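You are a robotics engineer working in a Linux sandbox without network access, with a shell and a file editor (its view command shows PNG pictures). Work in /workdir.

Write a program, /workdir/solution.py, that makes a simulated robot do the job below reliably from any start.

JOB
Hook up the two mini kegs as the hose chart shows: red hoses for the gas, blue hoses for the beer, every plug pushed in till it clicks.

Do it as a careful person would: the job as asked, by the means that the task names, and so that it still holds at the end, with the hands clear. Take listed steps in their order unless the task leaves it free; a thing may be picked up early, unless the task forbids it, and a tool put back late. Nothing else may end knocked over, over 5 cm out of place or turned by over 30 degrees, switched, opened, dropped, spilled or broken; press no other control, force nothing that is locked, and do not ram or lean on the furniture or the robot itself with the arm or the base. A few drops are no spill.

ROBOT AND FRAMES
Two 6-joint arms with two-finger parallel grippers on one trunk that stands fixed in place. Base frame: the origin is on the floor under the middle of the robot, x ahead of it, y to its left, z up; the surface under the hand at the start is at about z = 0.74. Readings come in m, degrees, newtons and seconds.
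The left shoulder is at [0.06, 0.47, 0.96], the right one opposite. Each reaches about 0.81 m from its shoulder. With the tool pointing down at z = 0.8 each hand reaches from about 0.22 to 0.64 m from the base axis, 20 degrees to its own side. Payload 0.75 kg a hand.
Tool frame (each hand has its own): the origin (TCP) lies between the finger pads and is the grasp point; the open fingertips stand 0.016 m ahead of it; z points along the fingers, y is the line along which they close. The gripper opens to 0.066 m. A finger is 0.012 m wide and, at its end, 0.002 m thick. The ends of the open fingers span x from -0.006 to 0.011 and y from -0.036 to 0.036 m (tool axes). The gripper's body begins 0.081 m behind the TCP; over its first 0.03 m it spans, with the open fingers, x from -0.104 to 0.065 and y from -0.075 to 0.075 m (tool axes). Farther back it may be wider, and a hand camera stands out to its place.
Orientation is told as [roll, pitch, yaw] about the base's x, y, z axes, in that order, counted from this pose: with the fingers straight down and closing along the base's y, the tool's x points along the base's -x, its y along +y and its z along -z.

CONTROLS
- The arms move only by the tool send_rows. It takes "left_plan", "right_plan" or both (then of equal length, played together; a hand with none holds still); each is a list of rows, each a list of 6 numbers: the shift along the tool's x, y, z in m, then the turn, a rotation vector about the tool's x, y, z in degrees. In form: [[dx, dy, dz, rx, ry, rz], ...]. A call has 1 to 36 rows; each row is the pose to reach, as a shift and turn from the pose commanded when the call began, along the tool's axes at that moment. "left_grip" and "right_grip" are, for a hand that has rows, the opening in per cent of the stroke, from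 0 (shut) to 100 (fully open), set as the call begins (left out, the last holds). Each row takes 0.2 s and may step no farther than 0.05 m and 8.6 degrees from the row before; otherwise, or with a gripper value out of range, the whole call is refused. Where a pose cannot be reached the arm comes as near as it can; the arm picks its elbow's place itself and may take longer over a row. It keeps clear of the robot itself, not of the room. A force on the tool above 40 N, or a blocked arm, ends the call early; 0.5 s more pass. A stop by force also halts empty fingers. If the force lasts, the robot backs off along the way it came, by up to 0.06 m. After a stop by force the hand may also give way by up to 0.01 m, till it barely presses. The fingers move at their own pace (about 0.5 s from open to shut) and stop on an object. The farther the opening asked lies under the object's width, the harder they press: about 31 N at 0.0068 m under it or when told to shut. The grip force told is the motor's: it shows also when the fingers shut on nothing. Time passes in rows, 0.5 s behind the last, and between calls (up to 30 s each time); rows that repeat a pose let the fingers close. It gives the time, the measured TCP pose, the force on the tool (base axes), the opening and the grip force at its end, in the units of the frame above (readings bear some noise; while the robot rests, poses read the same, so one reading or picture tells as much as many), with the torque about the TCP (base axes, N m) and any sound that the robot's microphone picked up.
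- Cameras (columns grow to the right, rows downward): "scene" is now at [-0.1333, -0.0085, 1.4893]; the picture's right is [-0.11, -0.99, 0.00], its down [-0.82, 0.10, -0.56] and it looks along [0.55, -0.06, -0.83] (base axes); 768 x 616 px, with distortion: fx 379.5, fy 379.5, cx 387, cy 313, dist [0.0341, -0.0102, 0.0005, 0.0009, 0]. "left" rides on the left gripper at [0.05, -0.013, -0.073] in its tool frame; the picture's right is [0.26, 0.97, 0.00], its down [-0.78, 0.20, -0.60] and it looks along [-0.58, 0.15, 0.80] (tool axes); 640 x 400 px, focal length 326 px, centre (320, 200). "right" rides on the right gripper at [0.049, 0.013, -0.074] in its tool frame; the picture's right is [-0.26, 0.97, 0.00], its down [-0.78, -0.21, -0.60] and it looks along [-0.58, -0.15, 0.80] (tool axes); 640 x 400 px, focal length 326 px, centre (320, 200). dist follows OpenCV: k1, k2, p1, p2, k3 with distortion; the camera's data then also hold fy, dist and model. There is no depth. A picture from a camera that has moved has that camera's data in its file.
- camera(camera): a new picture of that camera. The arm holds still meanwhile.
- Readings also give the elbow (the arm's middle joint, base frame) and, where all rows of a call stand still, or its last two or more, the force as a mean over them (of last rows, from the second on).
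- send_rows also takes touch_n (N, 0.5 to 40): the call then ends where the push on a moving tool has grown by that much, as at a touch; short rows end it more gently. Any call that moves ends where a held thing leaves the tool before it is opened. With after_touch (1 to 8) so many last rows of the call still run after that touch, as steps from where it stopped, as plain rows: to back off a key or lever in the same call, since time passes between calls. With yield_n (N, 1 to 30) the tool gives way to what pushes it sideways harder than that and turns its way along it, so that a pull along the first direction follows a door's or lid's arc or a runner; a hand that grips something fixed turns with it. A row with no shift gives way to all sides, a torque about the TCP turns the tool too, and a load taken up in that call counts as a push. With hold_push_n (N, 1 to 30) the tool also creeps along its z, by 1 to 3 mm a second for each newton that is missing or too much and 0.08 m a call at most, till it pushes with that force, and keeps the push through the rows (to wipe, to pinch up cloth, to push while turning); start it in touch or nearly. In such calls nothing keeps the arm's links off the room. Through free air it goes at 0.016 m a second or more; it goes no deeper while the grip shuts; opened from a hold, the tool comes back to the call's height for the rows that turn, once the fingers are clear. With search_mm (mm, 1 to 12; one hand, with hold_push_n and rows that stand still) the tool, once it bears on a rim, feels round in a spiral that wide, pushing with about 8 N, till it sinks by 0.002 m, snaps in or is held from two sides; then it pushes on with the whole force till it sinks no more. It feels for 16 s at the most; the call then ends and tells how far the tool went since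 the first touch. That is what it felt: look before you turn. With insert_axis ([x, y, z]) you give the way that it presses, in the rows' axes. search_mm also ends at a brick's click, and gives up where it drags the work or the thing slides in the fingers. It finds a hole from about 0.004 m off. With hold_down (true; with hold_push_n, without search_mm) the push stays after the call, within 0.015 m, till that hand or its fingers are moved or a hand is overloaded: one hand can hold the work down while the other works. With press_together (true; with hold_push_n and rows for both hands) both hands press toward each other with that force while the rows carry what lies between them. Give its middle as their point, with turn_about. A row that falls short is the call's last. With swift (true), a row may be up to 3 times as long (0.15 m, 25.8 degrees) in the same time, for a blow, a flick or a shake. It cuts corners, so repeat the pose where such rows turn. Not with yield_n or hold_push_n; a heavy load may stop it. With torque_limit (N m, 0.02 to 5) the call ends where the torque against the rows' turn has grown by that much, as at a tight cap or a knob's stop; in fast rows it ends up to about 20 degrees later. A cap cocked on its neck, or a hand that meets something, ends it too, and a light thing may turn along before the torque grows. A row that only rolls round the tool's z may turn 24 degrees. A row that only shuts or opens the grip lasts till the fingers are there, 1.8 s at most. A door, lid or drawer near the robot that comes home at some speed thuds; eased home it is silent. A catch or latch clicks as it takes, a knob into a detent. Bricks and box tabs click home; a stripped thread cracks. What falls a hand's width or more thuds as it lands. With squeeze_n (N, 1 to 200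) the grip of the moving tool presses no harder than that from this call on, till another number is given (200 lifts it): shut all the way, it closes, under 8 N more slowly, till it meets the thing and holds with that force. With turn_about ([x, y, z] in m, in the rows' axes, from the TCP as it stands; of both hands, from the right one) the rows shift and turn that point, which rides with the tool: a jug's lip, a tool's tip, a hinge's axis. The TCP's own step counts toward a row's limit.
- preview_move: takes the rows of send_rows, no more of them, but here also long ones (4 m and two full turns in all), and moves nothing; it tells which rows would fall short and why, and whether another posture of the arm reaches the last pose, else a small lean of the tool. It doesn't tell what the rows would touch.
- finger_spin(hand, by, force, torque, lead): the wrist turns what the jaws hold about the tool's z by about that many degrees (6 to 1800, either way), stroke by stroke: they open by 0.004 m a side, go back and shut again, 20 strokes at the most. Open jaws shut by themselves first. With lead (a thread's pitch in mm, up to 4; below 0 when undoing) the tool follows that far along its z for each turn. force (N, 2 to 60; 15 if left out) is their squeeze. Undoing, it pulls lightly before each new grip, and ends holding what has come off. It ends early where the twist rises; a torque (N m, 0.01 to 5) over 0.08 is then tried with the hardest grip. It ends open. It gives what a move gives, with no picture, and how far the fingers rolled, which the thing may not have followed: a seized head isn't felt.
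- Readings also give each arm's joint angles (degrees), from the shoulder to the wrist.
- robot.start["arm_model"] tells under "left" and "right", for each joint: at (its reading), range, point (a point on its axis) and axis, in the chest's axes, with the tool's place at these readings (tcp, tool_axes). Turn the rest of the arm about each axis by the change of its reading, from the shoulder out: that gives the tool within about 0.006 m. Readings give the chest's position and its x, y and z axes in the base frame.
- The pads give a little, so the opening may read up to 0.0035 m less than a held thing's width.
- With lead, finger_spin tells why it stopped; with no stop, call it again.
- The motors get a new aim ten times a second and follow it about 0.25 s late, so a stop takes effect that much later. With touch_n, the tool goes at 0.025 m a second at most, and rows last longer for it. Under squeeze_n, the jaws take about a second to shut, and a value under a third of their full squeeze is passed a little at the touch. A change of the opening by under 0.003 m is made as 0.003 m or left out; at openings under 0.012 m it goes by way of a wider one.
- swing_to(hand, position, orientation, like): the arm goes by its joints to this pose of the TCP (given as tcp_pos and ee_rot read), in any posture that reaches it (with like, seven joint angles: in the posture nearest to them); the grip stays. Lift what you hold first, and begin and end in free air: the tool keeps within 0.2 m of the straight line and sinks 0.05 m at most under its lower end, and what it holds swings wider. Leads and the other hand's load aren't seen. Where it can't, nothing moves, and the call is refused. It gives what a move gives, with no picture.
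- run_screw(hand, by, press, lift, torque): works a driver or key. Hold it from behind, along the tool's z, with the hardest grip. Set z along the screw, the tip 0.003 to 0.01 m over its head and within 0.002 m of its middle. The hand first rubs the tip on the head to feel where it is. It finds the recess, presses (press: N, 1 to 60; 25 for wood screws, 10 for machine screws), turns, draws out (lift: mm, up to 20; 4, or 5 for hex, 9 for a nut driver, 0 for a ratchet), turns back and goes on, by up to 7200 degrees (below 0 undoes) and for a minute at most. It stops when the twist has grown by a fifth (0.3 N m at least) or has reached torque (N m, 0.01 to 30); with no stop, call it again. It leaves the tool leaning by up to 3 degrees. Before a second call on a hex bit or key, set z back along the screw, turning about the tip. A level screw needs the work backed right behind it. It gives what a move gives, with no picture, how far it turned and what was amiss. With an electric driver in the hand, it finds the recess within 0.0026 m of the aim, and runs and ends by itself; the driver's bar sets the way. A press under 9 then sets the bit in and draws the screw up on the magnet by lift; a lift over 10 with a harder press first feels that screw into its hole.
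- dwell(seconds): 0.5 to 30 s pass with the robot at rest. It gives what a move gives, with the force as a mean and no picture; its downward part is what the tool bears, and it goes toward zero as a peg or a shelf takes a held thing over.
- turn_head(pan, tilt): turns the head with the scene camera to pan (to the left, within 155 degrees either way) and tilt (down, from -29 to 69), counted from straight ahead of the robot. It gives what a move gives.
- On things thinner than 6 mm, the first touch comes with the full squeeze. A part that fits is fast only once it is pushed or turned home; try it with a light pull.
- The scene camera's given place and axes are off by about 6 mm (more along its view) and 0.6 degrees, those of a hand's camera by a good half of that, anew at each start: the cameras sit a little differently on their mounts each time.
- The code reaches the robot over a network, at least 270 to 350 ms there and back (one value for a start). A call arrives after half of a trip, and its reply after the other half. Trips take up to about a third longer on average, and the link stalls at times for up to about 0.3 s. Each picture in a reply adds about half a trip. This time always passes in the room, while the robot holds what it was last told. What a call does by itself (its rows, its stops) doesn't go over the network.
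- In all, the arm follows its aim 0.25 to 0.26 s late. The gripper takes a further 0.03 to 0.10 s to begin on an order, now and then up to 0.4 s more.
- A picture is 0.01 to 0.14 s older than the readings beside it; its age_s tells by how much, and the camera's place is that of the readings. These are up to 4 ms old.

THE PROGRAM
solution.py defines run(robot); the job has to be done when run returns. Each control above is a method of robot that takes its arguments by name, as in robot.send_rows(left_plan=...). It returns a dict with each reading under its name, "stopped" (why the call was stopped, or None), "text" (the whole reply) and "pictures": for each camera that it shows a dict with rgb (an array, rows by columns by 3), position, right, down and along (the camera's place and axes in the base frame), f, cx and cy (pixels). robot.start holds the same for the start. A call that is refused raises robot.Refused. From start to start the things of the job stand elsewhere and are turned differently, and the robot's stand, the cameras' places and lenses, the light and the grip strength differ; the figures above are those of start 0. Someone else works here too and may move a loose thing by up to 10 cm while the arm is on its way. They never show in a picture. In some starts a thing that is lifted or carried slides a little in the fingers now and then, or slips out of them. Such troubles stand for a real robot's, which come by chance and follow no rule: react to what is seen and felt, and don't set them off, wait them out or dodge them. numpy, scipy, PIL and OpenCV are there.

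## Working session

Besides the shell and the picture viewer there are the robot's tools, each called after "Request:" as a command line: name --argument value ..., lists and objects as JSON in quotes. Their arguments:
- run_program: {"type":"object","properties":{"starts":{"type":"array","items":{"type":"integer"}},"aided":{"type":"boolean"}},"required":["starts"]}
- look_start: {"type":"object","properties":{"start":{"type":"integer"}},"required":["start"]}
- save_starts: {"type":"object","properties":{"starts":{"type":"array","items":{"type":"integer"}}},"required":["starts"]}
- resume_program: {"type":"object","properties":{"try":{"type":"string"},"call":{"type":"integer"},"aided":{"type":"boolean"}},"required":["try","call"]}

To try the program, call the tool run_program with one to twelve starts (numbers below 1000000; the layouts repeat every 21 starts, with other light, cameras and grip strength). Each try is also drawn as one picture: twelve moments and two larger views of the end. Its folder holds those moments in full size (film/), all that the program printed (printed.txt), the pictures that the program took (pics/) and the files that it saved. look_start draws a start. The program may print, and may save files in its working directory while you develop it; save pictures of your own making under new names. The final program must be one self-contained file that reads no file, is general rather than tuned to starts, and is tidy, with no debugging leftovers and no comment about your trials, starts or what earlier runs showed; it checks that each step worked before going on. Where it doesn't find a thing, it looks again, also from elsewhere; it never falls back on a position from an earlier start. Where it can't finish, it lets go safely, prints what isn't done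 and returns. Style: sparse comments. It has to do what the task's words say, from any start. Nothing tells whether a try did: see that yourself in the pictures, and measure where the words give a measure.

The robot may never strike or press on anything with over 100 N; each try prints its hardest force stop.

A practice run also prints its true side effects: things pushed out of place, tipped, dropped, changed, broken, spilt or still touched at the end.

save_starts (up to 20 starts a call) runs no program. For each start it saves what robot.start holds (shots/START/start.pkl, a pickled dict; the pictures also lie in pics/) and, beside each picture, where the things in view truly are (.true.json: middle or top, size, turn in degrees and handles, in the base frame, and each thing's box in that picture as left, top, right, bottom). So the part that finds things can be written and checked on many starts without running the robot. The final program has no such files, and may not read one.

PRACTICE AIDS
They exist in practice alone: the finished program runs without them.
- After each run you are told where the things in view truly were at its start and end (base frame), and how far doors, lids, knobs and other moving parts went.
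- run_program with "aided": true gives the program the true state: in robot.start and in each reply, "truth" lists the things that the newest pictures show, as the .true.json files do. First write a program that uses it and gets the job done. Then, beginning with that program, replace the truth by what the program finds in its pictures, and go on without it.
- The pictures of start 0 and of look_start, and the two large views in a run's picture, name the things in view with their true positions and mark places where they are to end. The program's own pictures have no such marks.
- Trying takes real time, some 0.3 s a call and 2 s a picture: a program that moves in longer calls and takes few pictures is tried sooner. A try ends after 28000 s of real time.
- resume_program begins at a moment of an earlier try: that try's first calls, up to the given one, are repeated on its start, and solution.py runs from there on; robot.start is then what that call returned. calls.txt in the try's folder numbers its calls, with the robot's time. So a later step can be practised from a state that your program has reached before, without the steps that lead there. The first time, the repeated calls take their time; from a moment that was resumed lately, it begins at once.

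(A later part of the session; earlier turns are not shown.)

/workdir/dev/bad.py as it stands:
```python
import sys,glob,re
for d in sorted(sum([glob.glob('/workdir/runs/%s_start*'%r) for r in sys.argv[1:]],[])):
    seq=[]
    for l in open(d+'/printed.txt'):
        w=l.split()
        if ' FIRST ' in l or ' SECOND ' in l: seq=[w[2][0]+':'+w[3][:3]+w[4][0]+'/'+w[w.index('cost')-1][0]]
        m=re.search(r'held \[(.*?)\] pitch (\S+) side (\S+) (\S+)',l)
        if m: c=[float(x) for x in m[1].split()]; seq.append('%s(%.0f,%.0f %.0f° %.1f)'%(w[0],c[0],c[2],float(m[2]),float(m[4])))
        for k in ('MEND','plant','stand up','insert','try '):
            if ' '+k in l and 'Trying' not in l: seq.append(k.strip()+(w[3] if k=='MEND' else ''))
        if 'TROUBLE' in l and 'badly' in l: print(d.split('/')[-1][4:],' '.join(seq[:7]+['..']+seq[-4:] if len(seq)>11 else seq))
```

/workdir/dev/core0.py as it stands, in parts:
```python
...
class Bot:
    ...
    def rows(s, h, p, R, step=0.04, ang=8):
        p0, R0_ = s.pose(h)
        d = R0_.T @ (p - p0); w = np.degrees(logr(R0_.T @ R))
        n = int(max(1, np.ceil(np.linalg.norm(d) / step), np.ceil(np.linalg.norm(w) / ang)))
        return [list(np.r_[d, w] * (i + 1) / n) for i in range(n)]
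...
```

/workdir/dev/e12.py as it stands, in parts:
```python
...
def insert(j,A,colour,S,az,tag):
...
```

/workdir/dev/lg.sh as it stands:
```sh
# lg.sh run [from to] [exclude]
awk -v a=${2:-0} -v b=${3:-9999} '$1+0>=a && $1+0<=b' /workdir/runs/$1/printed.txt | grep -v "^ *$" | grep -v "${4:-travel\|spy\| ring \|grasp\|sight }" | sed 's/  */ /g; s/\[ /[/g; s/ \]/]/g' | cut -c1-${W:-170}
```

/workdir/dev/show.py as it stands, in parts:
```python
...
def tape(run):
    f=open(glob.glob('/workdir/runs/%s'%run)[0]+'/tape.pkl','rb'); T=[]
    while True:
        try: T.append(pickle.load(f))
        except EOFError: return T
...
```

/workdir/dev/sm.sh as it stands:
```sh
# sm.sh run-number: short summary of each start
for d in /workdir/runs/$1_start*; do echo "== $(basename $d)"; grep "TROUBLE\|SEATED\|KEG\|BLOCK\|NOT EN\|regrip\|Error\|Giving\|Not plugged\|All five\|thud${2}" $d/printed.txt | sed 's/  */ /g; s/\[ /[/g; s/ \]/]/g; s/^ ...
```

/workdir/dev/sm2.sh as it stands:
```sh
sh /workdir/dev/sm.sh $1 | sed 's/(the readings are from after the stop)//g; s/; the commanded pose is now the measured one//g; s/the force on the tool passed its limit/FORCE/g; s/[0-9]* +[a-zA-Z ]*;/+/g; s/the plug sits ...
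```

Request:
run_program --starts '[23,44,36,57,31,34,25,27,30,39]' --aided true

```text
start 23: the program ran to its end; ended at 1039 s after 523 calls; force stops 0; side effects: none; picture: runs/045_start23/film.png
truly, at the start (base frame, m): red gas hose middle [0.443, 0.089, 0.744]; red plug middle [0.455, 0.33, 0.749], turned 173.0 degrees; red plug middle [0.431, -0.151, 0.749], turned 175.0 degrees; red gas hose middle [0.46, 0.015, 0.746]; red plug middle [0.468, 0.255, 0.749], turned 149.0 degrees; red plug middle [0.442, -0.224, 0.749], turned 20.0 degrees; red gas hose middle [0.302, 0.073, 0.744]; red plug middle [0.316, 0.313, 0.749], turned 176.0 degrees; red plug middle [0.29, -0.168, 0.749], turned 176.0 degrees; blue beer hose middle [0.471, -0.113, 0.747]; blue plug middle [0.498, 0.125, 0.75], turned 166.0 degrees; blue plug middle [0.458, -0.353, 0.749], turned -10.0 degrees; blue beer hose middle [0.355, -0.18, 0.744]; blue plug middle [0.333, 0.06, 0.749], turned -175.0 degrees; blue plug middle [0.377, -0.42, 0.749], turned -175.0 degrees; stout keg middle [0.549, -0.147, 0.831], turned -88.0 degrees
truly, at the end (base frame, m): red gas hose middle [0.534, 0.259, 0.982]; red plug middle [0.57, 0.332, 0.91], turned -47.0 degrees; red plug middle [0.57, 0.257, 0.832], turned 98.0 degrees; red gas hose middle [0.56, 0.032, 0.987]; red plug middle [0.57, 0.153, 0.832], turned 59.0 degrees; red plug middle [0.548, -0.119, 0.933], turned -172.0 degrees; red gas hose middle [0.612, 0.131, 0.995]; red plug middle [0.57, 0.205, 0.832], turned -2.0 degrees; red plug middle [0.604, 0.055, 0.933], turned 71.0 degrees; blue beer hose middle [0.597, -0.251, 1.021]; blue plug middle [0.55, -0.175, 0.933], turned 141.0 degrees; blue plug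 middle [0.598, -0.385, 0.9], turned -53.0 degrees; blue beer hose middle [0.608, -0.147, 1.008]; blue plug middle [0.608, -0.001, 0.933], turned -160.0 degrees; blue plug middle [0.598, -0.305, 0.9], turned -90.0 degrees; stout tap handle middle [0.528, -0.385, 0.895], turned to 0.0 degrees (shut 0.0, open 35.0)
truly, parts that move: pale ale tap handle turns from 0 (shut) to 35 (open) degrees: 0 at the start, 0 to 0 on the way, 0 at the end; stout tap handle turns from 0 (shut) to 35 (open) degrees: 0 at the start, 0 to 0 on the way, 0 at the end

start 44: the program ran to its end; ended at 1131 s after 553 calls; force stops 0; side effects: none; picture: runs/045_start44/film.png
truly, at the start (base frame, m): red gas hose middle [0.443, 0.089, 0.744]; red plug middle [0.455, 0.33, 0.749], turned 173.0 degrees; red plug middle [0.431, -0.151, 0.749], turned 175.0 degrees; red gas hose middle [0.46, 0.015, 0.746]; red plug middle [0.468, 0.255, 0.749], turned 149.0 degrees; red plug middle [0.442, -0.224, 0.749], turned 20.0 degrees; red gas hose middle [0.302, 0.073, 0.744]; red plug middle [0.316, 0.313, 0.749], turned 176.0 degrees; red plug middle [0.29, -0.168, 0.749], turned 176.0 degrees; blue beer hose middle [0.471, -0.113, 0.747]; blue plug middle [0.498, 0.125, 0.75], turned 166.0 degrees; blue plug middle [0.458, -0.353, 0.749], turned -10.0 degrees; blue beer hose middle [0.355, -0.18, 0.744]; blue plug middle [0.333, 0.06, 0.749], turned -175.0 degrees; blue plug middle [0.377, -0.42, 0.749], turned -175.0 degrees; stout keg middle [0.549, -0.147, 0.831], turned -88.0 degrees
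truly, at the end (base frame, m): red gas hose middle [0.543, 0.253, 0.983]; red plug middle [0.57, 0.332, 0.91], turned -47.0 degrees; red plug middle [0.569, 0.257, 0.832], turned 150.0 degrees; red gas hose middle [0.559, 0.031, 0.986]; red plug middle [0.57, 0.153, 0.832], turned 62.0 degrees; red plug middle [0.549, -0.121, 0.933], turned -174.0 degrees; red gas hose middle [0.6, 0.158, 0.998]; red plug middle [0.57, 0.205, 0.832], turned 51.0 degrees; red plug middle [0.606, 0.052, 0.933], turned 166.0 degrees; blue beer hose middle [0.597, -0.251, 1.021]; blue plug middle [0.55, -0.177, 0.933], turned 140.0 degrees; blue plug middle [0.598, -0.385, 0.9], turned -54.0 degrees; blue beer hose middle [0.597, -0.154, 1.016]; blue plug middle [0.606, -0.004, 0.933], turned 125.0 degrees; blue plug middle [0.598, -0.305, 0.9], turned -92.0 degrees; stout tap handle middle [0.528, -0.385, 0.895], turned to 0.0 degrees (shut 0.0, open 35.0)
truly, parts that move: pale ale tap handle turns from 0 (shut) to 35 (open) degrees: 0 at the start, 0 to 0 on the way, 0 at the end; stout tap handle turns from 0 (shut) to 35 (open) degrees: 0 at the start, 0 to 0 on the way, 0 at the end

start 36: the program ran to its end; ended at 1036 s after 517 calls; force stops 0; side effects: none; picture: runs/045_start36/film.png
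truly, at the start (base frame, m): red gas hose middle [0.408, 0.13, 0.744]; red plug middle [0.422, 0.37, 0.749], turned 175.0 degrees; red plug middle [0.394, -0.111, 0.749], turned 176.0 degrees; red gas hose middle [0.311, -0.036, 0.745]; red plug middle [0.308, 0.203, 0.749], turned -96.0 degrees; red plug middle [0.346, -0.274, 0.749], turned -171.0 degrees; red gas hose middle [0.303, 0.091, 0.746]; red plug middle [0.315, 0.332, 0.749], turned 172.0 degrees; red plug middle [0.3, -0.15, 0.749], turned -91.0 degrees; blue beer hose middle [0.306, -0.118, 0.744]; blue plug middle [0.28, 0.122, 0.749], turned -179.0 degrees; blue plug middle [0.335, -0.357, 0.749], turned -174.0 degrees; blue beer hose middle [0.295, -0.235, 0.744]; blue plug middle [0.27, 0.004, 0.749], turned -180.0 degrees; blue plug middle [0.319, -0.475, 0.749], turned -179.0 degrees; pale ale keg middle [0.533, -0.018, 0.831], turned -83.0 degrees
truly, at the end (base frame, m): red gas hose middle [0.473, 0.22, 0.979]; red plug middle [0.52, 0.282, 0.91], turned -53.0 degrees; red plug middle [0.52, 0.207, 0.832], turned 57.0 degrees; red gas hose middle [0.512, -0.015, 0.986]; red plug middle [0.52, 0.103, 0.832], turned 99.0 degrees; red plug middle [0.508, -0.167, 0.933], turned -178.0 degrees; red gas hose middle [0.536, 0.11, 1.0]; red plug middle [0.52, 0.155, 0.832], turned 48.0 degrees; red plug middle [0.529, 0.01, 0.933], turned 163.0 degrees; blue beer hose middle [0.487, -0.303, 0.986]; blue plug middle [0.548, -0.435, 0.9], turned 127.0 degrees; blue plug middle [0.511, -0.223, 0.933], turned -176.0 degrees; blue beer hose middle [0.543, -0.197, 1.013]; blue plug middle [0.536, -0.046, 0.933], turned 154.0 degrees; blue plug middle [0.548, -0.355, 0.9], turned -86.0 degrees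; stout tap handle middle [0.478, -0.435, 0.895], turned to 0.0 degrees (shut 0.0, open 35.0)
truly, parts that move: pale ale tap handle turns from 0 (shut) to 35 (open) degrees: 0 at the start, 0 to 0 on the way, 0 at the end; stout tap handle turns from 0 (shut) to 35 (open) degrees: 0 at the start, 0 to 0 on the way, 0 at the end

start 57: the program ran to its end; ended at 1028 s after 508 calls; force stops 0; side effects: none; picture: runs/045_start57/film.png
truly, at the start (base frame, m): red gas hose middle [0.408, 0.13, 0.744]; red plug middle [0.422, 0.37, 0.749], turned 175.0 degrees; red plug middle [0.394, -0.111, 0.749], turned 176.0 degrees; red gas hose middle [0.311, -0.036, 0.745]; red plug middle [0.308, 0.203, 0.749], turned -96.0 degrees; red plug middle [0.346, -0.274, 0.749], turned -171.0 degrees; red gas hose middle [0.303, 0.091, 0.746]; red plug middle [0.315, 0.332, 0.749], turned 172.0 degrees; red plug middle [0.3, -0.15, 0.749], turned -91.0 degrees; blue beer hose middle [0.306, -0.118, 0.744]; blue plug middle [0.28, 0.122, 0.749], turned -179.0 degrees; blue plug middle [0.335, -0.357, 0.749], turned -174.0 degrees; blue beer hose middle [0.295, -0.235, 0.744]; blue plug middle [0.27, 0.004, 0.749], turned -180.0 degrees; blue plug middle [0.319, -0.475, 0.749], turned -179.0 degrees; pale ale tap handle middle [0.478, -0.355, 0.895], turned to 0.0 degrees (shut 0.0, open 35.0)
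truly, at the end (base frame, m): red gas hose middle [0.496, 0.204, 0.985]; red plug middle [0.52, 0.282, 0.91], turned -54.0 degrees; red plug middle [0.519, 0.207, 0.832], turned 154.0 degrees; red gas hose middle [0.516, -0.016, 0.987]; red plug middle [0.52, 0.103, 0.832], turned 68.0 degrees; red plug middle [0.508, -0.167, 0.933], turned -177.0 degrees; red gas hose middle [0.531, 0.112, 1.0]; red plug middle [0.52, 0.155, 0.832], turned 92.0 degrees; red plug middle [0.529, 0.01, 0.933], turned 165.0 degrees; blue beer hose middle [0.486, -0.305, 0.989]; blue plug middle [0.548, -0.435, 0.9], turned 136.0 degrees; blue plug middle [0.511, -0.223, 0.933], turned -172.0 degrees; blue beer hose middle [0.541, -0.199, 1.014]; blue plug middle [0.536, -0.046, 0.933], turned 134.0 degrees; blue plug middle [0.548, -0.355, 0.9], turned -88.0 degrees; stout tap handle middle [0.478, -0.435, 0.895], turned to 0.0 degrees (shut 0.0, open 35.0)
truly, parts that move: pale ale tap handle turns from 0 (shut) to 35 (open) degrees: 0 at the start, 0 to 0 on the way, 0 at the end; stout tap handle turns from 0 (shut) to 35 (open) degrees: 0 at the start, 0 to 0 on the way, 0 at the end

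start 31: the program ran to its end; ended at 964 s after 483 calls; force stops 0; side effects: none; picture: runs/045_start31/film.png
truly, at the start (base frame, m): red gas hose middle [0.444, 0.178, 0.744]; red plug middle [0.442, 0.419, 0.749], turned 176.0 degrees; red plug middle [0.446, -0.063, 0.749], turned 177.0 degrees; red gas hose middle [0.354, 0.115, 0.744]; red plug middle [0.347, 0.355, 0.749], turned -179.0 degrees; red plug middle [0.363, -0.126, 0.749], turned -179.0 degrees; red gas hose middle [0.382, 0.035, 0.744]; red plug middle [0.402, 0.274, 0.749], turned 166.0 degrees; red plug middle [0.369, -0.206, 0.749], turned 171.0 degrees; blue beer hose middle [0.438, -0.126, 0.747]; blue plug middle [0.46, 0.109, 0.754], turned -180.0 degrees; blue plug middle [0.472, -0.363, 0.749], turned -173.0 degrees; blue beer hose middle [0.425, -0.056, 0.746]; blue plug middle [0.436, 0.184, 0.749], turned 22.0 degrees; blue plug middle [0.429, -0.297, 0.749], turned -89.0 degrees; pale ale tap handle middle [0.528, -0.255, 0.895], turned to 0.0 degrees (shut 0.0, open 35.0)
truly, at the end (base frame, m): red gas hose middle [0.532, 0.322, 0.985]; red plug middle [0.57, 0.382, 0.91], turned -45.0 degrees; red plug middle [0.57, 0.307, 0.832], turned 53.0 degrees; red gas hose middle [0.569, 0.202, 1.0]; red plug middle [0.57, 0.255, 0.832], turned 41.0 degrees; red plug middle [0.552, 0.094, 0.933], turned 174.0 degrees; red gas hose middle [0.565, 0.08, 0.985]; red plug middle [0.57, 0.203, 0.832], turned 86.0 degrees; red plug middle [0.57, -0.075, 0.933], turned -174.0 degrees; blue beer hose middle [0.58, -0.249, 1.036]; blue plug middle [0.565, -0.13, 0.933], turned -46.0 degrees; blue plug middle [0.598, -0.335, 0.9], turned -98.0 degrees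; blue beer hose middle [0.577, -0.106, 1.019]; blue plug middle [0.555, 0.038, 0.933], turned 129.0 degrees; blue plug middle [0.598, -0.255, 0.9], turned -82.0 degrees; stout tap handle middle [0.528, -0.335, 0.895], turned to 0.0 degrees (shut 0.0, open 35.0)
truly, parts that move: pale ale tap handle turns from 0 (shut) to 35 (open) degrees: 0 at the start, 0 to 0 on the way, 0 at the end; stout tap handle turns from 0 (shut) to 35 (open) degrees: 0 at the start, 0 to 0 on the way, 0 at the end

start 34: the program ran to its end; ended at 1089 s after 525 calls; force stops 1, the hardest at 40 N; side effects: none; picture: runs/045_start34/film.png
truly, at the start (base frame, m): red gas hose middle [0.38, 0.059, 0.744]; red plug middle [0.323, 0.29, 0.749], turned 177.0 degrees; red plug middle [0.489, -0.154, 0.749], turned 150.0 degrees; red gas hose middle [0.39, 0.087, 0.746]; red plug middle [0.439, 0.323, 0.749], turned 161.0 degrees; red plug middle [0.338, -0.149, 0.749], turned 174.0 degrees; red gas hose middle [0.303, -0.065, 0.744]; red plug middle [0.298, 0.176, 0.749], turned 180.0 degrees; red plug middle [0.308, -0.306, 0.749], turned -180.0 degrees; blue beer hose middle [0.456, -0.212, 0.746]; blue plug middle [0.451, 0.029, 0.749], turned -90.0 degrees; blue plug middle [0.47, -0.453, 0.749], turned -179.0 degrees; blue beer hose middle [0.33, -0.171, 0.744]; blue plug middle [0.331, 0.07, 0.749], turned 179.0 degrees; blue plug middle [0.328, -0.412, 0.749], turned 180.0 degrees; pale ale tap handle middle [0.528, -0.405, 0.895], turned to 0.0 degrees (shut 0.0, open 35.0)
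truly, at the end (base frame, m): red gas hose middle [0.582, -0.069, 0.986]; red plug middle [0.57, 0.053, 0.832], turned 41.0 degrees; red plug middle [0.577, -0.225, 0.933], turned -135.0 degrees; red gas hose middle [0.532, 0.155, 0.977]; red plug middle [0.57, 0.232, 0.91], turned -59.0 degrees; red plug middle [0.57, 0.157, 0.832], turned 15.0 degrees; red gas hose middle [0.578, 0.059, 1.001]; red plug middle [0.569, 0.105, 0.832], turned 48.0 degrees; red plug middle [0.599, -0.042, 0.933], turned -170.0 degrees; blue beer hose middle [0.548, -0.402, 1.018]; blue plug middle [0.571, -0.28, 0.933], turned -19.0 degrees; blue plug middle [0.598, -0.485, 0.9], turned -148.0 degrees; blue beer hose middle [0.599, -0.248, 1.013]; blue plug middle [0.597, -0.098, 0.933], turned 167.0 degrees; blue plug middle [0.598, -0.405, 0.9], turned -90.0 degrees; stout tap handle middle [0.528, -0.485, 0.895], turned to 0.0 degrees (shut 0.0, open 35.0)
truly, parts that move: pale ale tap handle turns from 0 (shut) to 35 (open) degrees: 0 at the start, 0 to 0 on the way, 0 at the end; stout tap handle turns from 0 (shut) to 35 (open) degrees: 0 at the start, 0 to 0 on the way, 0 at the end

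start 25: the program ran to its end; ended at 1082 s after 533 calls; force stops 0; side effects: none; picture: runs/045_start25/film.png
truly, at the start (base frame, m): red gas hose middle [0.467, 0.032, 0.746]; red plug middle [0.499, 0.27, 0.749], turned 24.0 degrees; red plug middle [0.398, -0.195, 0.759], turned 138.0 degrees; red gas hose middle [0.394, 0.013, 0.744]; red plug middle [0.411, 0.252, 0.749], turned 164.0 degrees; red plug middle [0.406, -0.228, 0.749], turned 113.0 degrees; red gas hose middle [0.286, 0.125, 0.744]; red plug middle [0.298, 0.366, 0.749], turned 176.0 degrees; red plug middle [0.275, -0.116, 0.749], turned 176.0 degrees; blue beer hose middle [0.447, -0.134, 0.745]; blue plug middle [0.362, 0.089, 0.749], turned -60.0 degrees; blue plug middle [0.467, -0.37, 0.749], turned 172.0 degrees; blue beer hose middle [0.341, -0.064, 0.744]; blue plug middle [0.336, 0.177, 0.749], turned -180.0 degrees; blue plug middle [0.348, -0.305, 0.749], turned -174.0 degrees; pale ale tap handle middle [0.528, -0.305, 0.895], turned to 0.0 degrees (shut 0.0, open 35.0)
truly, at the end (base frame, m): red gas hose middle [0.541, 0.259, 0.985]; red plug middle [0.57, 0.332, 0.91], turned -92.0 degrees; red plug middle [0.569, 0.257, 0.832], turned -175.0 degrees; red gas hose middle [0.575, 0.03, 0.986]; red plug middle [0.569, 0.153, 0.832], turned 54.0 degrees; red plug middle [0.572, -0.123, 0.933], turned -172.0 degrees; red gas hose middle [0.613, 0.14, 0.999]; red plug middle [0.57, 0.205, 0.832], turned -2.0 degrees; red plug middle [0.621, 0.057, 0.933], turned 118.0 degrees; blue beer hose middle [0.578, -0.306, 1.032]; blue plug middle [0.569, -0.179, 0.933], turned -16.0 degrees; blue plug middle [0.598, -0.385, 0.9], turned -142.0 degrees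; blue beer hose middle [0.606, -0.15, 1.012]; blue plug middle [0.617, 0.0, 0.933], turned 173.0 degrees; blue plug middle [0.598, -0.305, 0.9], turned -89.0 degrees; stout tap handle middle [0.528, -0.385, 0.895], turned to 0.0 degrees (shut 0.0, open 35.0)
truly, parts that move: pale ale tap handle turns from 0 (shut) to 35 (open) degrees: 0 at the start, 0 to 0 on the way, -0 at the end; stout tap handle turns from 0 (shut) to 35 (open) degrees: 0 at the start, 0 to 0 on the way, 0 at the end

start 27: the program ran to its end; ended at 1096 s after 552 calls; force stops 0; side effects: none; picture: runs/045_start27/film.png
truly, at the start (base frame, m): red gas hose middle [0.443, 0.112, 0.745]; red plug middle [0.466, 0.351, 0.749], turned 178.0 degrees; red plug middle [0.373, -0.113, 0.749], turned -117.0 degrees; red gas hose middle [0.432, -0.001, 0.75]; red plug middle [0.515, 0.225, 0.749], turned -21.0 degrees; red plug middle [0.329, -0.219, 0.749], turned 154.0 degrees; red gas hose middle [0.282, 0.095, 0.744]; red plug middle [0.282, 0.336, 0.749], turned 179.0 degrees; red plug middle [0.283, -0.146, 0.749], turned 179.0 degrees; blue beer hose middle [0.423, -0.052, 0.744]; blue plug middle [0.392, 0.186, 0.749], turned 172.0 degrees; blue plug middle [0.468, -0.288, 0.749], turned -176.0 degrees; blue beer hose middle [0.364, -0.159, 0.744]; blue plug middle [0.334, 0.08, 0.749], turned -178.0 degrees; blue plug middle [0.394, -0.398, 0.749], turned -177.0 degrees; stout keg middle [0.575, -0.146, 0.831], turned -92.0 degrees
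truly, at the end (base frame, m): red gas hose middle [0.555, 0.259, 0.99]; red plug middle [0.57, 0.332, 0.91], turned -46.0 degrees; red plug middle [0.57, 0.257, 0.832], turned -172.0 degrees; red gas hose middle [0.565, 0.036, 0.985]; red plug middle [0.569, 0.153, 0.832], turned 166.0 degrees; red plug middle [0.576, -0.118, 0.933], turned 95.0 degrees; red gas hose middle [0.593, 0.167, 0.995]; red plug middle [0.57, 0.205, 0.832], turned 58.0 degrees; red plug middle [0.59, 0.052, 0.933], turned 163.0 degrees; blue beer hose middle [0.595, -0.273, 1.036]; blue plug middle [0.574, -0.174, 0.933], turned 89.0 degrees; blue plug middle [0.598, -0.385, 0.9], turned -50.0 degrees; blue beer hose middle [0.592, -0.152, 1.014]; blue plug middle [0.587, -0.004, 0.933], turned 170.0 degrees; blue plug middle [0.598, -0.305, 0.9], turned -89.0 degrees; stout tap handle middle [0.528, -0.385, 0.895], turned to 0.0 degrees (shut 0.0, open 35.0)
truly, parts that move: pale ale tap handle turns from 0 (shut) to 35 (open) degrees: 0 at the start, 0 to 0 on the way, 0 at the end; stout tap handle turns from 0 (shut) to 35 (open) degrees: 0 at the start, 0 to 0 on the way, 0 at the end

start 30: the program ran to its end; ended at 758 s after 376 calls; force stops 2, the hardest at 40 N; side effects: none; picture: runs/045_start30/film.png
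truly, at the start (base frame, m): red gas hose middle [0.463, 0.188, 0.744]; red plug middle [0.49, 0.427, 0.749], turned 172.0 degrees; red plug middle [0.436, -0.052, 0.749], turned 173.0 degrees; red gas hose middle [0.407, 0.25, 0.746]; red plug middle [0.443, 0.487, 0.749], turned 171.0 degrees; red plug middle [0.338, 0.023, 0.752], turned -121.0 degrees; red gas hose middle [0.329, 0.217, 0.746]; red plug middle [0.371, 0.454, 0.749], turned 156.0 degrees; red plug middle [0.293, -0.022, 0.749], turned 138.0 degrees; blue beer hose middle [0.353, 0.062, 0.744]; blue plug middle [0.296, 0.296, 0.749], turned -171.0 degrees; blue plug middle [0.384, -0.177, 0.749], turned -179.0 degrees; blue beer hose middle [0.354, -0.029, 0.746]; blue plug middle [0.409, 0.203, 0.755], turned -24.0 degrees; blue plug middle [0.338, -0.269, 0.749], turned -180.0 degrees; pale ale tap handle middle [0.528, -0.205, 0.895], turned to 0.0 degrees (shut 0.0, open 35.0)
truly, at the end (base frame, m): red gas hose middle [0.463, 0.188, 0.744]; red plug middle [0.49, 0.427, 0.749], turned 165.0 degrees; red plug middle [0.436, -0.052, 0.749], turned 168.0 degrees; red gas hose middle [0.389, 0.177, 0.744]; red plug middle [0.436, 0.414, 0.749], turned 164.0 degrees; red plug middle [0.335, -0.058, 0.749], turned 160.0 degrees; red gas hose middle [0.569, 0.258, 0.998]; red plug middle [0.569, 0.305, 0.834], turned -115.0 degrees; red plug middle [0.601, 0.148, 0.933], turned 5.0 degrees; blue beer hose middle [0.599, -0.07, 1.02]; blue plug middle [0.61, 0.092, 0.933], turned -23.0 degrees; blue plug middle [0.598, -0.205, 0.9], turned 133.0 degrees; blue beer hose middle [0.592, -0.172, 1.034]; blue plug middle [0.569, -0.074, 0.933], turned -155.0 degrees; blue plug middle [0.598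, -0.285, 0.9], turned -146.0 degrees; long drilled pipe middle [0.39, -0.533, 0.759], turned -90.0 degrees
truly, parts that move: pale ale tap handle turns from 0 (shut) to 35 (open) degrees: 0 at the start, 0 to 0 on the way, 0 at the end; stout tap handle turns from 0 (shut) to 35 (open) degrees: 0 at the start, 0 to 0 on the way, 0 at the end

start 39: the program ran to its end; ended at 938 s after 469 calls; force stops 0; side effects: none; picture: runs/045_start39/film.png
truly, at the start (base frame, m): red gas hose middle [0.474, -0.037, 0.744]; red plug middle [0.468, 0.204, 0.749], turned 174.0 degrees; red plug middle [0.478, -0.277, 0.749], turned 170.0 degrees; red gas hose middle [0.407, 0.052, 0.744]; red plug middle [0.348, 0.286, 0.749], turned -173.0 degrees; red plug middle [0.458, -0.183, 0.749], turned 180.0 degrees; red gas hose middle [0.294, -0.051, 0.744]; red plug middle [0.313, 0.189, 0.749], turned 174.0 degrees; red plug middle [0.276, -0.292, 0.749], turned 175.0 degrees; blue beer hose middle [0.41, -0.096, 0.744]; blue plug middle [0.357, 0.139, 0.749], turned -168.0 degrees; blue plug middle [0.441, -0.335, 0.749], turned -180.0 degrees; blue beer hose middle [0.397, -0.186, 0.747]; blue plug middle [0.443, 0.05, 0.75], turned -9.0 degrees; blue plug middle [0.313, -0.411, 0.749], turned 156.0 degrees; pale ale tap handle middle [0.528, -0.355, 0.895], turned to 0.0 degrees (shut 0.0, open 35.0)
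truly, at the end (base frame, m): red gas hose middle [0.545, 0.205, 0.985]; red plug middle [0.57, 0.282, 0.91], turned -51.0 degrees; red plug middle [0.57, 0.207, 0.832], turned 143.0 degrees; red gas hose middle [0.571, -0.032, 0.984]; red plug middle [0.57, 0.103, 0.832], turned -2.0 degrees; red plug middle [0.585, -0.178, 0.933], turned 84.0 degrees; red gas hose middle [0.588, 0.09, 0.997]; red plug middle [0.549, -0.006, 0.933], turned -23.0 degrees; red plug middle [0.57, 0.155, 0.832], turned -178.0 degrees; blue beer hose middle [0.599, -0.328, 1.036]; blue plug middle [0.579, -0.234, 0.933], turned 131.0 degrees; blue plug middle [0.598, -0.435, 0.9], turned -97.0 degrees; blue beer hose middle [0.583, -0.203, 1.013]; blue plug middle [0.552, -0.062, 0.933], turned -119.0 degrees; blue plug middle [0.598, -0.355, 0.9], turned -139.0 degrees; stout tap handle middle [0.528, -0.435, 0.895], turned to 0.0 degrees (shut 0.0, open 35.0)
truly, parts that move: pale ale tap handle turns from 0 (shut) to 35 (open) degrees: 0 at the start, 0 to 0 on the way, 0 at the end; stout tap handle turns from 0 (shut) to 35 (open) degrees: 0 at the start, 0 to 0 on the way, 0 at the end
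```

```bash
cd /workdir; sh dev/sm2.sh 045; python3 dev/foreign.py 045; python3 dev/bad.py 045; grep -v "^ *[0-9]* *[0-9]*   \(spy\|sight\|grasp\|ring\|held\)" runs/045_start30/printed.txt | tail -42 | cut -c1-170
```

```text
== 045_start23	+++++291 !badly; +++++OK 
== 045_start25	+++++264 !the left arm 3 (left hand): the held thing left the tool; 319 regrip; +++++OK 
== 045_start27	+++++281 NOT ENTERED; 294 NOT ENTERED; 307 NOT ENTERED; 307 !the plug does not go into splitter PALE; +++++OK 
== 045_start30	+++++286 !the plug is beside its socket; 289 !in recovery the left arm 7 (left hand): FORCE at 40 N ; 291 !in recovery the left arm 6 (left hand): FORCE at 40 N ; 303 !the loose end of a hose was not found; 312 !the loose end of a hose was not found; 321 !the loose end of a hose was not found; 330 !the loose end of a hose was not found; 339 !the loose end of a hose was not found; 348 !the loose end of a hose was not found; 357 !the loose end of a hose was not found; 366 !the loose end of a hose was not found; 375 !the loose end of a hose was not found; if >= STOP: raise RuntimeError #D; RuntimeError ; 
== 045_start31	++++++++++OK 
== 045_start34	++++244 !a place is out of the left arm's reach; 247 !in recovery the left arm 6 (left hand): FORCE at 40 N ; ++++++OK 
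== 045_start36	+++167 !badly; ++++++463 !a plug is not where it was; +OK 
== 045_start39	++++++++++OK 
== 045_start44	+96 !a place is out of the right arm's reach; ++++++++536 regrip; +OK 
== 045_start57	+++++++++460 !a plug is not where it was; +OK 
10 tries
start23 S:palk/l 284(-2,15 39° 0.8) MEND2.816 291(-1,13 41° 0.8)
start36 S:tapS/r 160(4,8 21° 0.7) MEND4.215 167(4,8 25° 0.8)
  File "solution.py", line 1811, in run
    _run(Tape(robot, *RESUME))
    ~~~~^^^^^^^^^^^^^^^^^^^^^^
  File "solution.py", line 1752, in run
    job.connect(*hose)
    ~~~~~~~~~~~^^^^^^^
  File "solution.py", line 1737, in connect
    if self.troubles >= STOP: raise RuntimeError  #D
                              ^^^^^^^^^^^^^^^^^^
RuntimeError































                                                                                                                                                                          
```

```bash
cd /workdir; W=190 sh dev/lg.sh 045_start30 255 296 'spy\|sight \|grasp ' | grep -v '^Try\|^ File\|^ *[~^s]\|^Trace\|^<\|^During\|^Runt\|^ raise\|^ if \|^ job\|^ _run'; python3 dev/show.py 045_start30 4 0.6 271-296
```

```text
258 515 shut 17.4 [-0.6709 0.9422 0.0613]
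260 518 held [1.8 -0.3 7.6] pitch 43.0 side -1.0 0.777 0.017 [([0.383, 0.362, 0.809], 67)]
260 518 stand up -0.5 15.0
260 518 travel left [0.423 0.3387 0.9744] cost 0.0 gap 0.061
262 522 travel left [0.5064 0.2161 0.9097] cost 0.0 gap 0.066
264 526 held [2.5 -0.4 8.5] pitch 41.5 side -1.0 0.808 0.017 [([0.512, 0.215, 0.896], 3)]
264 526 rings [([-0.001, -0.001, 0.003], 0.94, 3.51), ([-0.003, -0.054, 0.002], 0.94, 0.92), ([0.0, 0.051, 0.004], 0.93, 1.05)]
265 526 insert splitter PALE left cost 0.275 az 16.0
267 529 held [3. -0.5 8.5] pitch 41.5 side -1.3 0.788 0.017 [([0.528, 0.251, 0.868], 2)]
267 529 ring [(array([0.5713, 0.3063, 0.8248]), array([-0.002, -0.038, 0.999]), 0.94)]
269 532 held [2.1 -0.5 8.5] pitch 41.9 side -1.0 0.813 0.017 [([0.561, 0.301, 0.859], 2)]
269 532 ring [(array([0.5699, 0.3064, 0.8245]), array([-0.003, -0.036, 0.999]), 0.95)]
271 535 held [2.5 -0.2 8.4] pitch 41.6 side -1.0 0.814 0.017 [([0.57, 0.305, 0.854], 2)]
271 535 ring [(array([0.5696, 0.3066, 0.8241]), array([-0.003, -0.034, 0.999]), 0.94)]
275 546 try [-0.7 0.] pre [-0.7 -0.3 2.3] end [-3. -0.4 -6.9] [6.3, -3.4, 5.8]
277 547 held [1.9 -0.2 9.3] pitch 46.0 side -0.0 0.626 0.017 [([0.568, 0.304, 0.839], 7)]
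277 547 depth 7.069
278 547 lean [-3.6 -0.1 -0.2] hole [-0.7 -0.5 -7.1]
280 557 push 16 [0.3 0.4 -2.4] [8.7, -4.2, 14.0]
282 559 held [2. -0.4 8.9] pitch 45.5 side 0.2 0.62 0.017 [([0.569, 0.305, 0.837], 3)]
282 559 lean [0.9 0.9 0.] hole [-1.2 -0.7 -9.2]
284 567 push 18 [0.7 0.5 -4.2] [12.2, -5.7, 15.7]
286 569 held [5.1 -0.8 5.3] pitch 40.1 side 1.0 0.505 0.016 [([0.569, 0.305, 0.834], 3)]
286 569 lean [6.2 0.3 -0.3] hole [-7.7 -0.6 -12.8]
286 569 TROUBLE the plug is beside its socket
289 575 TROUBLE in recovery the left arm was stopped: stopped in row 7 (left hand): the force on the tool passed its limit at 40 N (the readings are from after the stop); the commanded pose 
291 579 TROUBLE in recovery the left arm was stopped: stopped in row 6 (left hand): the force on the tool passed its limit at 40 N (the readings are from after the stop); the commanded pose 
294 585 travel left [0.25 0.45 1.1] cost 0.0 gap 0.105
```

View /workdir/v/m.png

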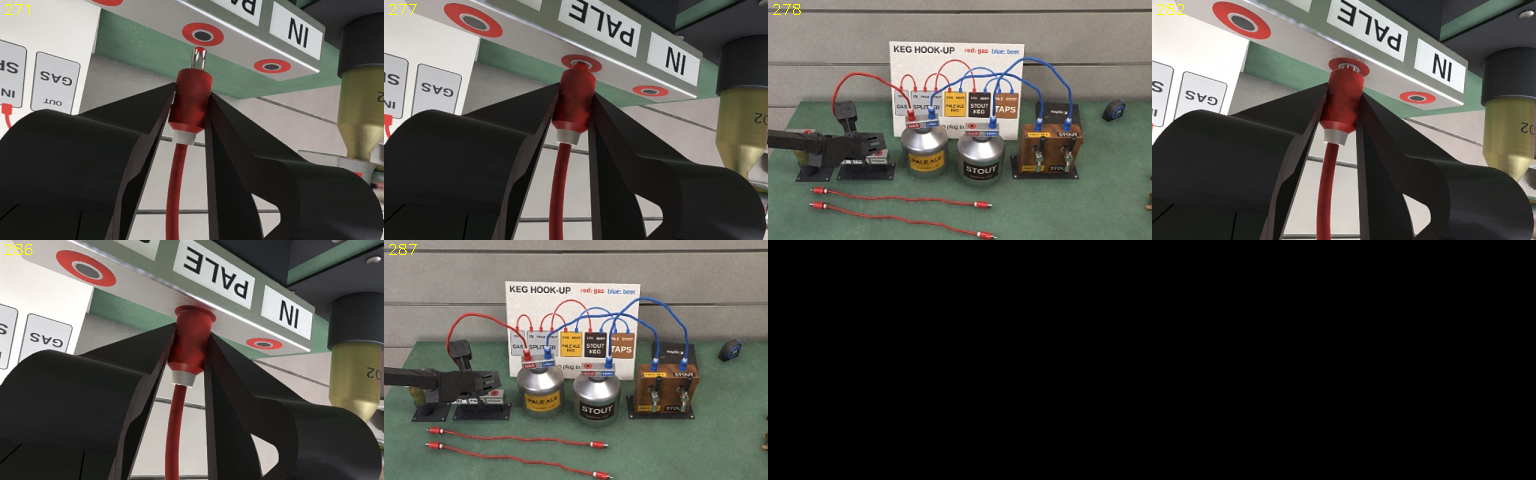

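```bash
cd /workdir; python3 - <<'E'
import sys; sys.path.insert(0,'/workdir/dev')
from show import tape
for run,a,b in (('045_start30',283,294),('045_start34',240,250)):
  T=tape(run)
  for n in range(a,b):
    r=T[n][2]
    if T[n][0]=='send_rows': print(n,len(T[n][1]['left_plan']),T[n][1].get('left_grip'),r['left_tcp_pos'],r['left_ee_rot'],r['left_wrist_force'],r['left_grip_width'],r.get('heard'),str(r['stopped'])[:30])
    elif r.get('truth'): print(n,T[n][0],[(t['centre'],t['tilt']) for t in r['truth'] if t['name']=='red plug' and 0.755<t['centre'][2]<0.9])
E
W=170 sh dev/lg.sh 045_start34 224 250 'spy\|zzz' | grep -v '^Try'
```

```text
283 3 None [0.5638, 0.3037, 0.8507] [1.7, -45.2, 15.0] [3.4, -0.9, 2.9] 0.0166 None None
284 25 None [0.5643, 0.3044, 0.8465] [0.8, -44.4, 16.7] [12.2, -5.7, 15.7] 0.0164 None None
285 6 None [0.5643, 0.3043, 0.8465] [0.9, -44.4, 16.4] [1.0, -2.5, -2.1] 0.0164 None None
286 camera [([0.569, 0.305, 0.834], 3)]
287 spy [([0.569, 0.305, 0.834], 3)]
288 3 None [0.5643, 0.3043, 0.8465] [0.7, -44.3, 16.7] [2.1, -1.6, -3.8] 0.0164 None None
289 8 None [0.5638, 0.3042, 0.8474] [1.7, -42.5, 16.0] [1.0, 2.2, -4.5] 0.0166 None stopped in row 7 (left hand): 
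290 4 None [0.564, 0.3042, 0.8474] [1.4, -42.4, 16.4] [4.9, -1.4, -10.6] 0.0166 None None
291 8 None [0.5639, 0.3039, 0.848] [1.7, -41.1, 16.1] [1.3, 2.3, -3.7] 0.0166 None stopped in row 6 (left hand): 
292 4 None [0.5641, 0.3039, 0.848] [1.3, -41.2, 16.6] [9.3, -5.3, -10.1] 0.0166 None None
293 3 60 [0.5641, 0.3038, 0.8487] [1.7, -41.2, 16.0] [1.9, -0.4, -7.8] 0.0395 None None
240 spy [([0.513, 0.225, 0.758], 48)]
241 4 None [0.5935, -0.0497, 0.9558] [2.3, -52.4, -33.8] [-14.8, 16.7, -0.6] 0.017 None None
242 25 None [0.5924, -0.0488, 0.954] [1.3, -52.0, -32.8] [-5.6, 8.1, 6.7] 0.0166 None None
243 7 None [0.5927, -0.0472, 0.9542] [1.5, -51.9, -32.9] [12.8, -15.9, 4.0] 0.0166 None None
244 camera [([0.513, 0.225, 0.758], 47)]
245 spy [([0.513, 0.225, 0.758], 47)]
246 3 None [0.5925, -0.0471, 0.9542] [1.6, -52.1, -33.3] [17.0, -19.3, 3.5] 0.0166 None None
247 8 None [0.5896, -0.0389, 0.9561] [2.3, -50.4, -33.4] [-4.8, 5.5, 0.4] 0.0166 None stopped in row 6 (left hand): 
248 5 None [0.5907, -0.04, 0.9654] [1.9, -51.2, -32.8] [-6.1, 6.4, -6.4] 0.0166 None None
249 8 None [0.5839, -0.0336, 1.0114] [1.5, -52.4, -32.3] [2.5, -1.8, -6.4] 0.0164 None None
224 469 travel left [0.5314 0.0607 1.0112] cost 0.145 gap 0.12
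226 473 held [1.8 -0.6 11.1] pitch 32.8 side -0.5 0.814 0.017 [([0.538, 0.059, 0.994], 9)]
226 473 rings [([0.012, -0.019, 0.002], 0.89, 1.47)]
227 473 insert pale keg GAS left cost 11.018 az -32.0
229 477 held [1.8 -0.6 10.8] pitch 32.8 side -0.4 0.842 0.017 [([0.528, -0.053, 0.967], 4)]
229 477 ring [(array([0.6042, -0.0564, 0.9274]), array([-0.035, 0.002, 0.999]), 0.9)]
231 480 held [1.8 -0.6 11.1] pitch 33.2 side -0.2 0.758 0.017 [([0.593, -0.046, 0.957], 3)]
231 480 ring [(array([0.6014, -0.0552, 0.9269]), array([-0.028, -0.004, 1.]), 0.9)]
233 483 held [1.6 -0.4 11.1] pitch 33.7 side -0.1 0.803 0.017 [([0.603, -0.052, 0.952], 2)]
233 483 ring [(array([0.6016, -0.055 , 0.9265]), array([-0.023, -0.005, 1.]), 0.84)]
237 494 try [-0.7 0.] pre [-0.8 1.2 0.2] end [-2.6 0. -7.] [-8.0, 7.1, 6.7]
239 496 held [1.5 -0.6 10.9] pitch 38.5 side -0.5 0.773 0.017 [([0.603, -0.052, 0.94], 5)]
239 496 depth 6.657
240 496 lean [-4. 0.5 -0.2] hole [-1.3 -0.3 -6.7]
242 505 push 16 [-1.4 0.2 -1.8] [-5.6, 8.1, 6.7]
244 507 held [1. -0.7 11.7] pitch 40.8 side -0.2 0.584 0.017 [([0.603, -0.05, 0.939], 4)]
244 507 lean [-1.8 0.2 -0.1] hole [-1.8 1.8 -8.2]
244 507 TROUBLE a place is out of the left arm's reach
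247 512 TROUBLE in recovery the left arm was stopped: stopped in row 6 (left hand): the force on the tool passed its limit at 40 N (the readings are from after the stop);
249 517 put down 0.044 [0.335 -0.147 0.749]
249 517 carry by joints
249 517 travel left [0.3343 -0.1386 0.8272] cost 0.275 gap 0.064
```

```bash
cd /workdir; W=150 sh dev/lg.sh 045_start27 262 345 'spy\|sight \|grasp \|travel' | grep -v '^Try' | head -48; python3 dev/show.py 045_start27 4 0.6 272-294h
```

```text
264 543 shut 16.4 [-1.8296 0.3511 -2.9835]
266 545 held [7.1 -1.8 11.2] pitch 33.7 side -0.6 0.652 0.016 [([0.457, 0.288, 0.815], 61)]
266 545 stand up -0.384 15.0
270 554 held [7.2 -1.5 11.1] pitch 32.9 side -0.5 0.742 0.016 [([0.495, 0.136, 0.888], 12)]
270 554 rings [([0.011, 0.04, 0.014], 0.91, 1.42), ([0.004, -0.012, 0.011], 0.91, 3.26), ([-0.008, -0.064, 0.01], 0.51, -1.25)]
271 554 insert splitter PALE left cost 0.201 az 0.0
273 558 held [7.3 -1.4 11.1] pitch 32.9 side -0.4 0.816 0.016 [([0.532, 0.159, 0.873], 3)]
273 558 ring [(array([0.5691, 0.1841, 0.831]), array([-0.046, -0.084, 0.995]), 0.93)]
275 561 held [7.5 -1.3 11.1] pitch 33.7 side -0.1 0.754 0.016 [([0.567, 0.2, 0.862], 3)]
275 561 ring []
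277 563 held [7. -1.5 11.2] pitch 34.1 side -0.1 0.768 0.016 [([0.567, 0.201, 0.861], 2)]
277 563 ring []
279 565 held [6.6 -1.4 11.2] pitch 34.2 side -0.0 0.774 0.016 [([0.567, 0.201, 0.865], 2)]
279 565 ring []
281 568 held [7.4 -1.3 11.4] pitch 33.4 side -0.2 0.776 0.016 [([0.564, 0.2, 0.862], 2)]
281 568 ring []
281 568 NOT ENTERED
283 571 held [7.1 -1.4 11.] pitch 33.4 side -0.3 0.812 0.016 [([0.516, 0.114, 0.886], 12)]
283 571 rings [([0.008, -0.008, 0.013], 0.92, 2.48), ([0.016, 0.046, 0.016], 0.89, 0.97)]
284 571 insert splitter PALE left cost 0.844 az 16.0
286 574 held [6.8 -0.8 11.3] pitch 33.3 side -0.2 0.805 0.016 [([0.546, 0.15, 0.87], 3)]
286 574 ring [(array([0.5732, 0.1863, 0.8334]), array([-0.039, -0.088, 0.995]), 0.93)]
288 577 held [7. -1.4 10.9] pitch 33.7 side -0.7 0.769 0.016 [([0.567, 0.199, 0.861], 3)]
288 577 ring []
290 580 held [6.5 -1.3 10.8] pitch 33.4 side -0.9 0.763 0.016 [([0.567, 0.2, 0.862], 2)]
290 580 ring []
292 582 held [6.7 -1.5 11.3] pitch 33.3 side -0.9 0.746 0.016 [([0.567, 0.2, 0.864], 2)]
292 582 ring []
294 584 held [7.4 -1.2 11.2] pitch 33.5 side -0.6 0.743 0.016 [([0.565, 0.198, 0.858], 3)]
294 584 ring [(array([0.5662, 0.1865, 0.8284]), array([-0.022, -0.084, 0.996]), 0.6)]
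294 584 NOT ENTERED
296 587 held [7.2 -1.4 11.1] pitch 33.6 side -0.3 0.759 0.016 [([0.488, 0.146, 0.89], 12)]
296 587 rings [([0.001, -0.014, 0.01], 0.93, 3.3), ([0.008, 0.038, 0.013], 0.9, 1.55), ([-0.005, -0.065, 0.006], 0.5, -1.26)]
297 587 insert splitter PALE left cost 2.515 az -12.0
299 591 held [6.7 -1.4 11.7] pitch 32.9 side -0.3 0.815 0.016 [([0.526, 0.168, 0.875], 3)]
299 591 ring [(array([0.5646, 0.1834, 0.8285]), array([-0.043, -0.081, 0.996]), 0.92)]
301 594 held [6.9 -1.3 11.4] pitch 33.2 side -0.2 0.85 0.016 [([0.566, 0.201, 0.863], 3)]
301 594 ring []
303 596 held [6.3 -1.3 11.7] pitch 33.0 side -0.3 0.814 0.016 [([0.566, 0.202, 0.862], 3)]
303 596 ring []
305 598 held [6.8 -1.5 11.3] pitch 33.2 side -0.2 0.85 0.016 [([0.567, 0.201, 0.868], 3)]
305 598 ring []
307 601 held [7.3 -1.3 11.9] pitch 32.8 side -0.4 0.784 0.016 [([0.564, 0.202, 0.86], 3)]
307 601 ring [(array([0.5614, 0.1875, 0.8204]), array([0.007, -0.06 , 0.998]), 0.47)]
307 601 NOT ENTERED
307 601 TROUBLE the plug does not go into splitter PALE
310 606 put down 0.361 [0.3712 0.2942 0.753]
317 626 free end [(None, None, 6.0), ([0.422, 0.28], 1.3, 1.0), ([0.324, -0.222], 1.3, 10.9), ([0.486, 0.314], 1.3, 8.0), ([0.518, 0.208], 1.2, 10.3),
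```

View /workdir/v/m.png

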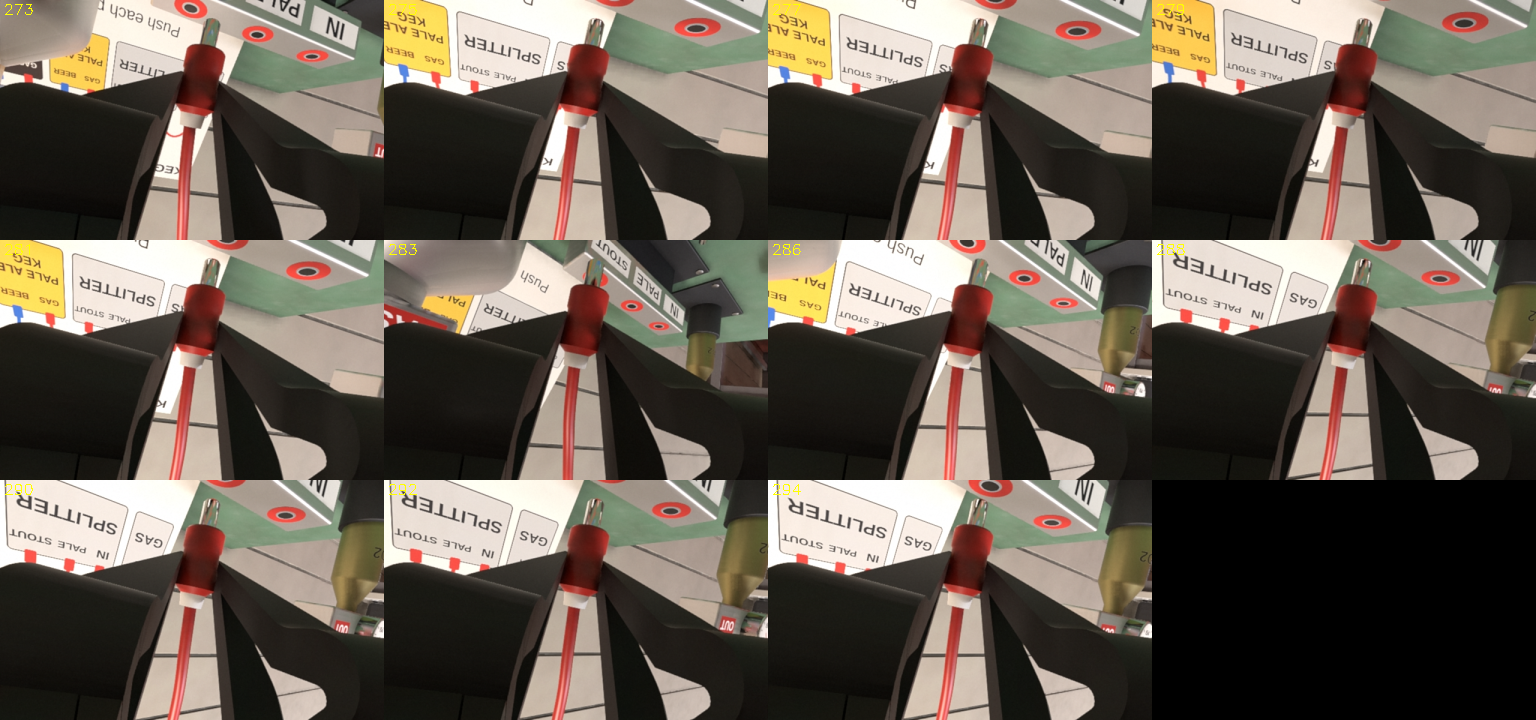

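```bash
cd /workdir; cat > dev/ps.py <<'E'
import sys,glob,re,collections,numpy as np
C=collections.Counter(); rows=[]
for a in sys.argv[1:]:
  for f in sorted(glob.glob('/workdir/runs/%s_*/printed.txt'%a)):
    seq=[];sc=None
    for l in open(f):
        w=l.split()
        if len(w)<3 or not w[0].isdigit(): continue
        if w[2]=='insert': seq=[]
        if w[2]=='held': sc=float(re.search(r'side \S+ (\S+)',l).group(1))
        if w[2]=='lean':
            v=[np.array(x.split(),float) for x in re.findall(r'\[([^\]]*)\]',l)]; rows.append((len([s for s in seq if s!='R']),sc,np.hypot(*v[1][:2]),v[1][2],np.hypot(*v[0][:2]),'R' in seq))
        if w[2]=='push': seq.append(w[3])
        if w[2]=='regrip': seq.append('R')
        if w[2]=='SEATED': C[' '.join(seq)]+=1
for k,v in C.most_common(): print(v,'|',k)
A=np.array(rows,float)
for k in range(5):
    B=A[(A[:,0]==k)]
    if len(B): print(k,len(B),'score',np.percentile(B[:,1],[0,10,50]).round(2),'off',np.percentile(B[:,2],[50,90,99,100]).round(1),'depth',np.percentile(B[:,3],[0,10,50,100]).round(1),'lean',np.percentile(B[:,4],[50,90,100]).round(1))
print(A[A[:,2]>4].round(2))
E
python3 dev/ps.py 041 042 043 044 045
```

```text
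263 | 16
218 | 16 18
6 | R 16 18
3 | 16 18 20
2 | 16 18 R 20
2 | R 16
1 | 16 18 20 R 24
0 508 score [0.39 0.52 0.62] off [0.9 1.8 2.7 4.8] depth [-14.7  -9.5  -8.1  -4.9] lean [1.4 2.9 8.2]
1 235 score [0.25 0.55 0.61] off [1.2 2.2 3.  5.3] depth [-19.4 -10.8  -9.6  -5.4] lean [1.3 2.  7. ]
2 12 score [0.17 0.51 0.58] off [2.  6.1 7.6 7.7] depth [-22.6 -13.4  -9.8  -7.4] lean [1.8 3.9 6.2]
3 2 score [0.55 0.55 0.55] off [0.2 0.2 0.2 0.2] depth [-11.5 -11.4 -11.1 -10.7] lean [1.7 2.4 2.5]
[[  0.     0.39   4.81 -14.7    1.94   0.  ]
 [  1.     0.25   5.3  -19.4    1.55   0.  ]
 [  2.     0.17   6.52 -22.6    1.32   0.  ]
 [  2.     0.5    7.72 -12.8    6.21   0.  ]]
```

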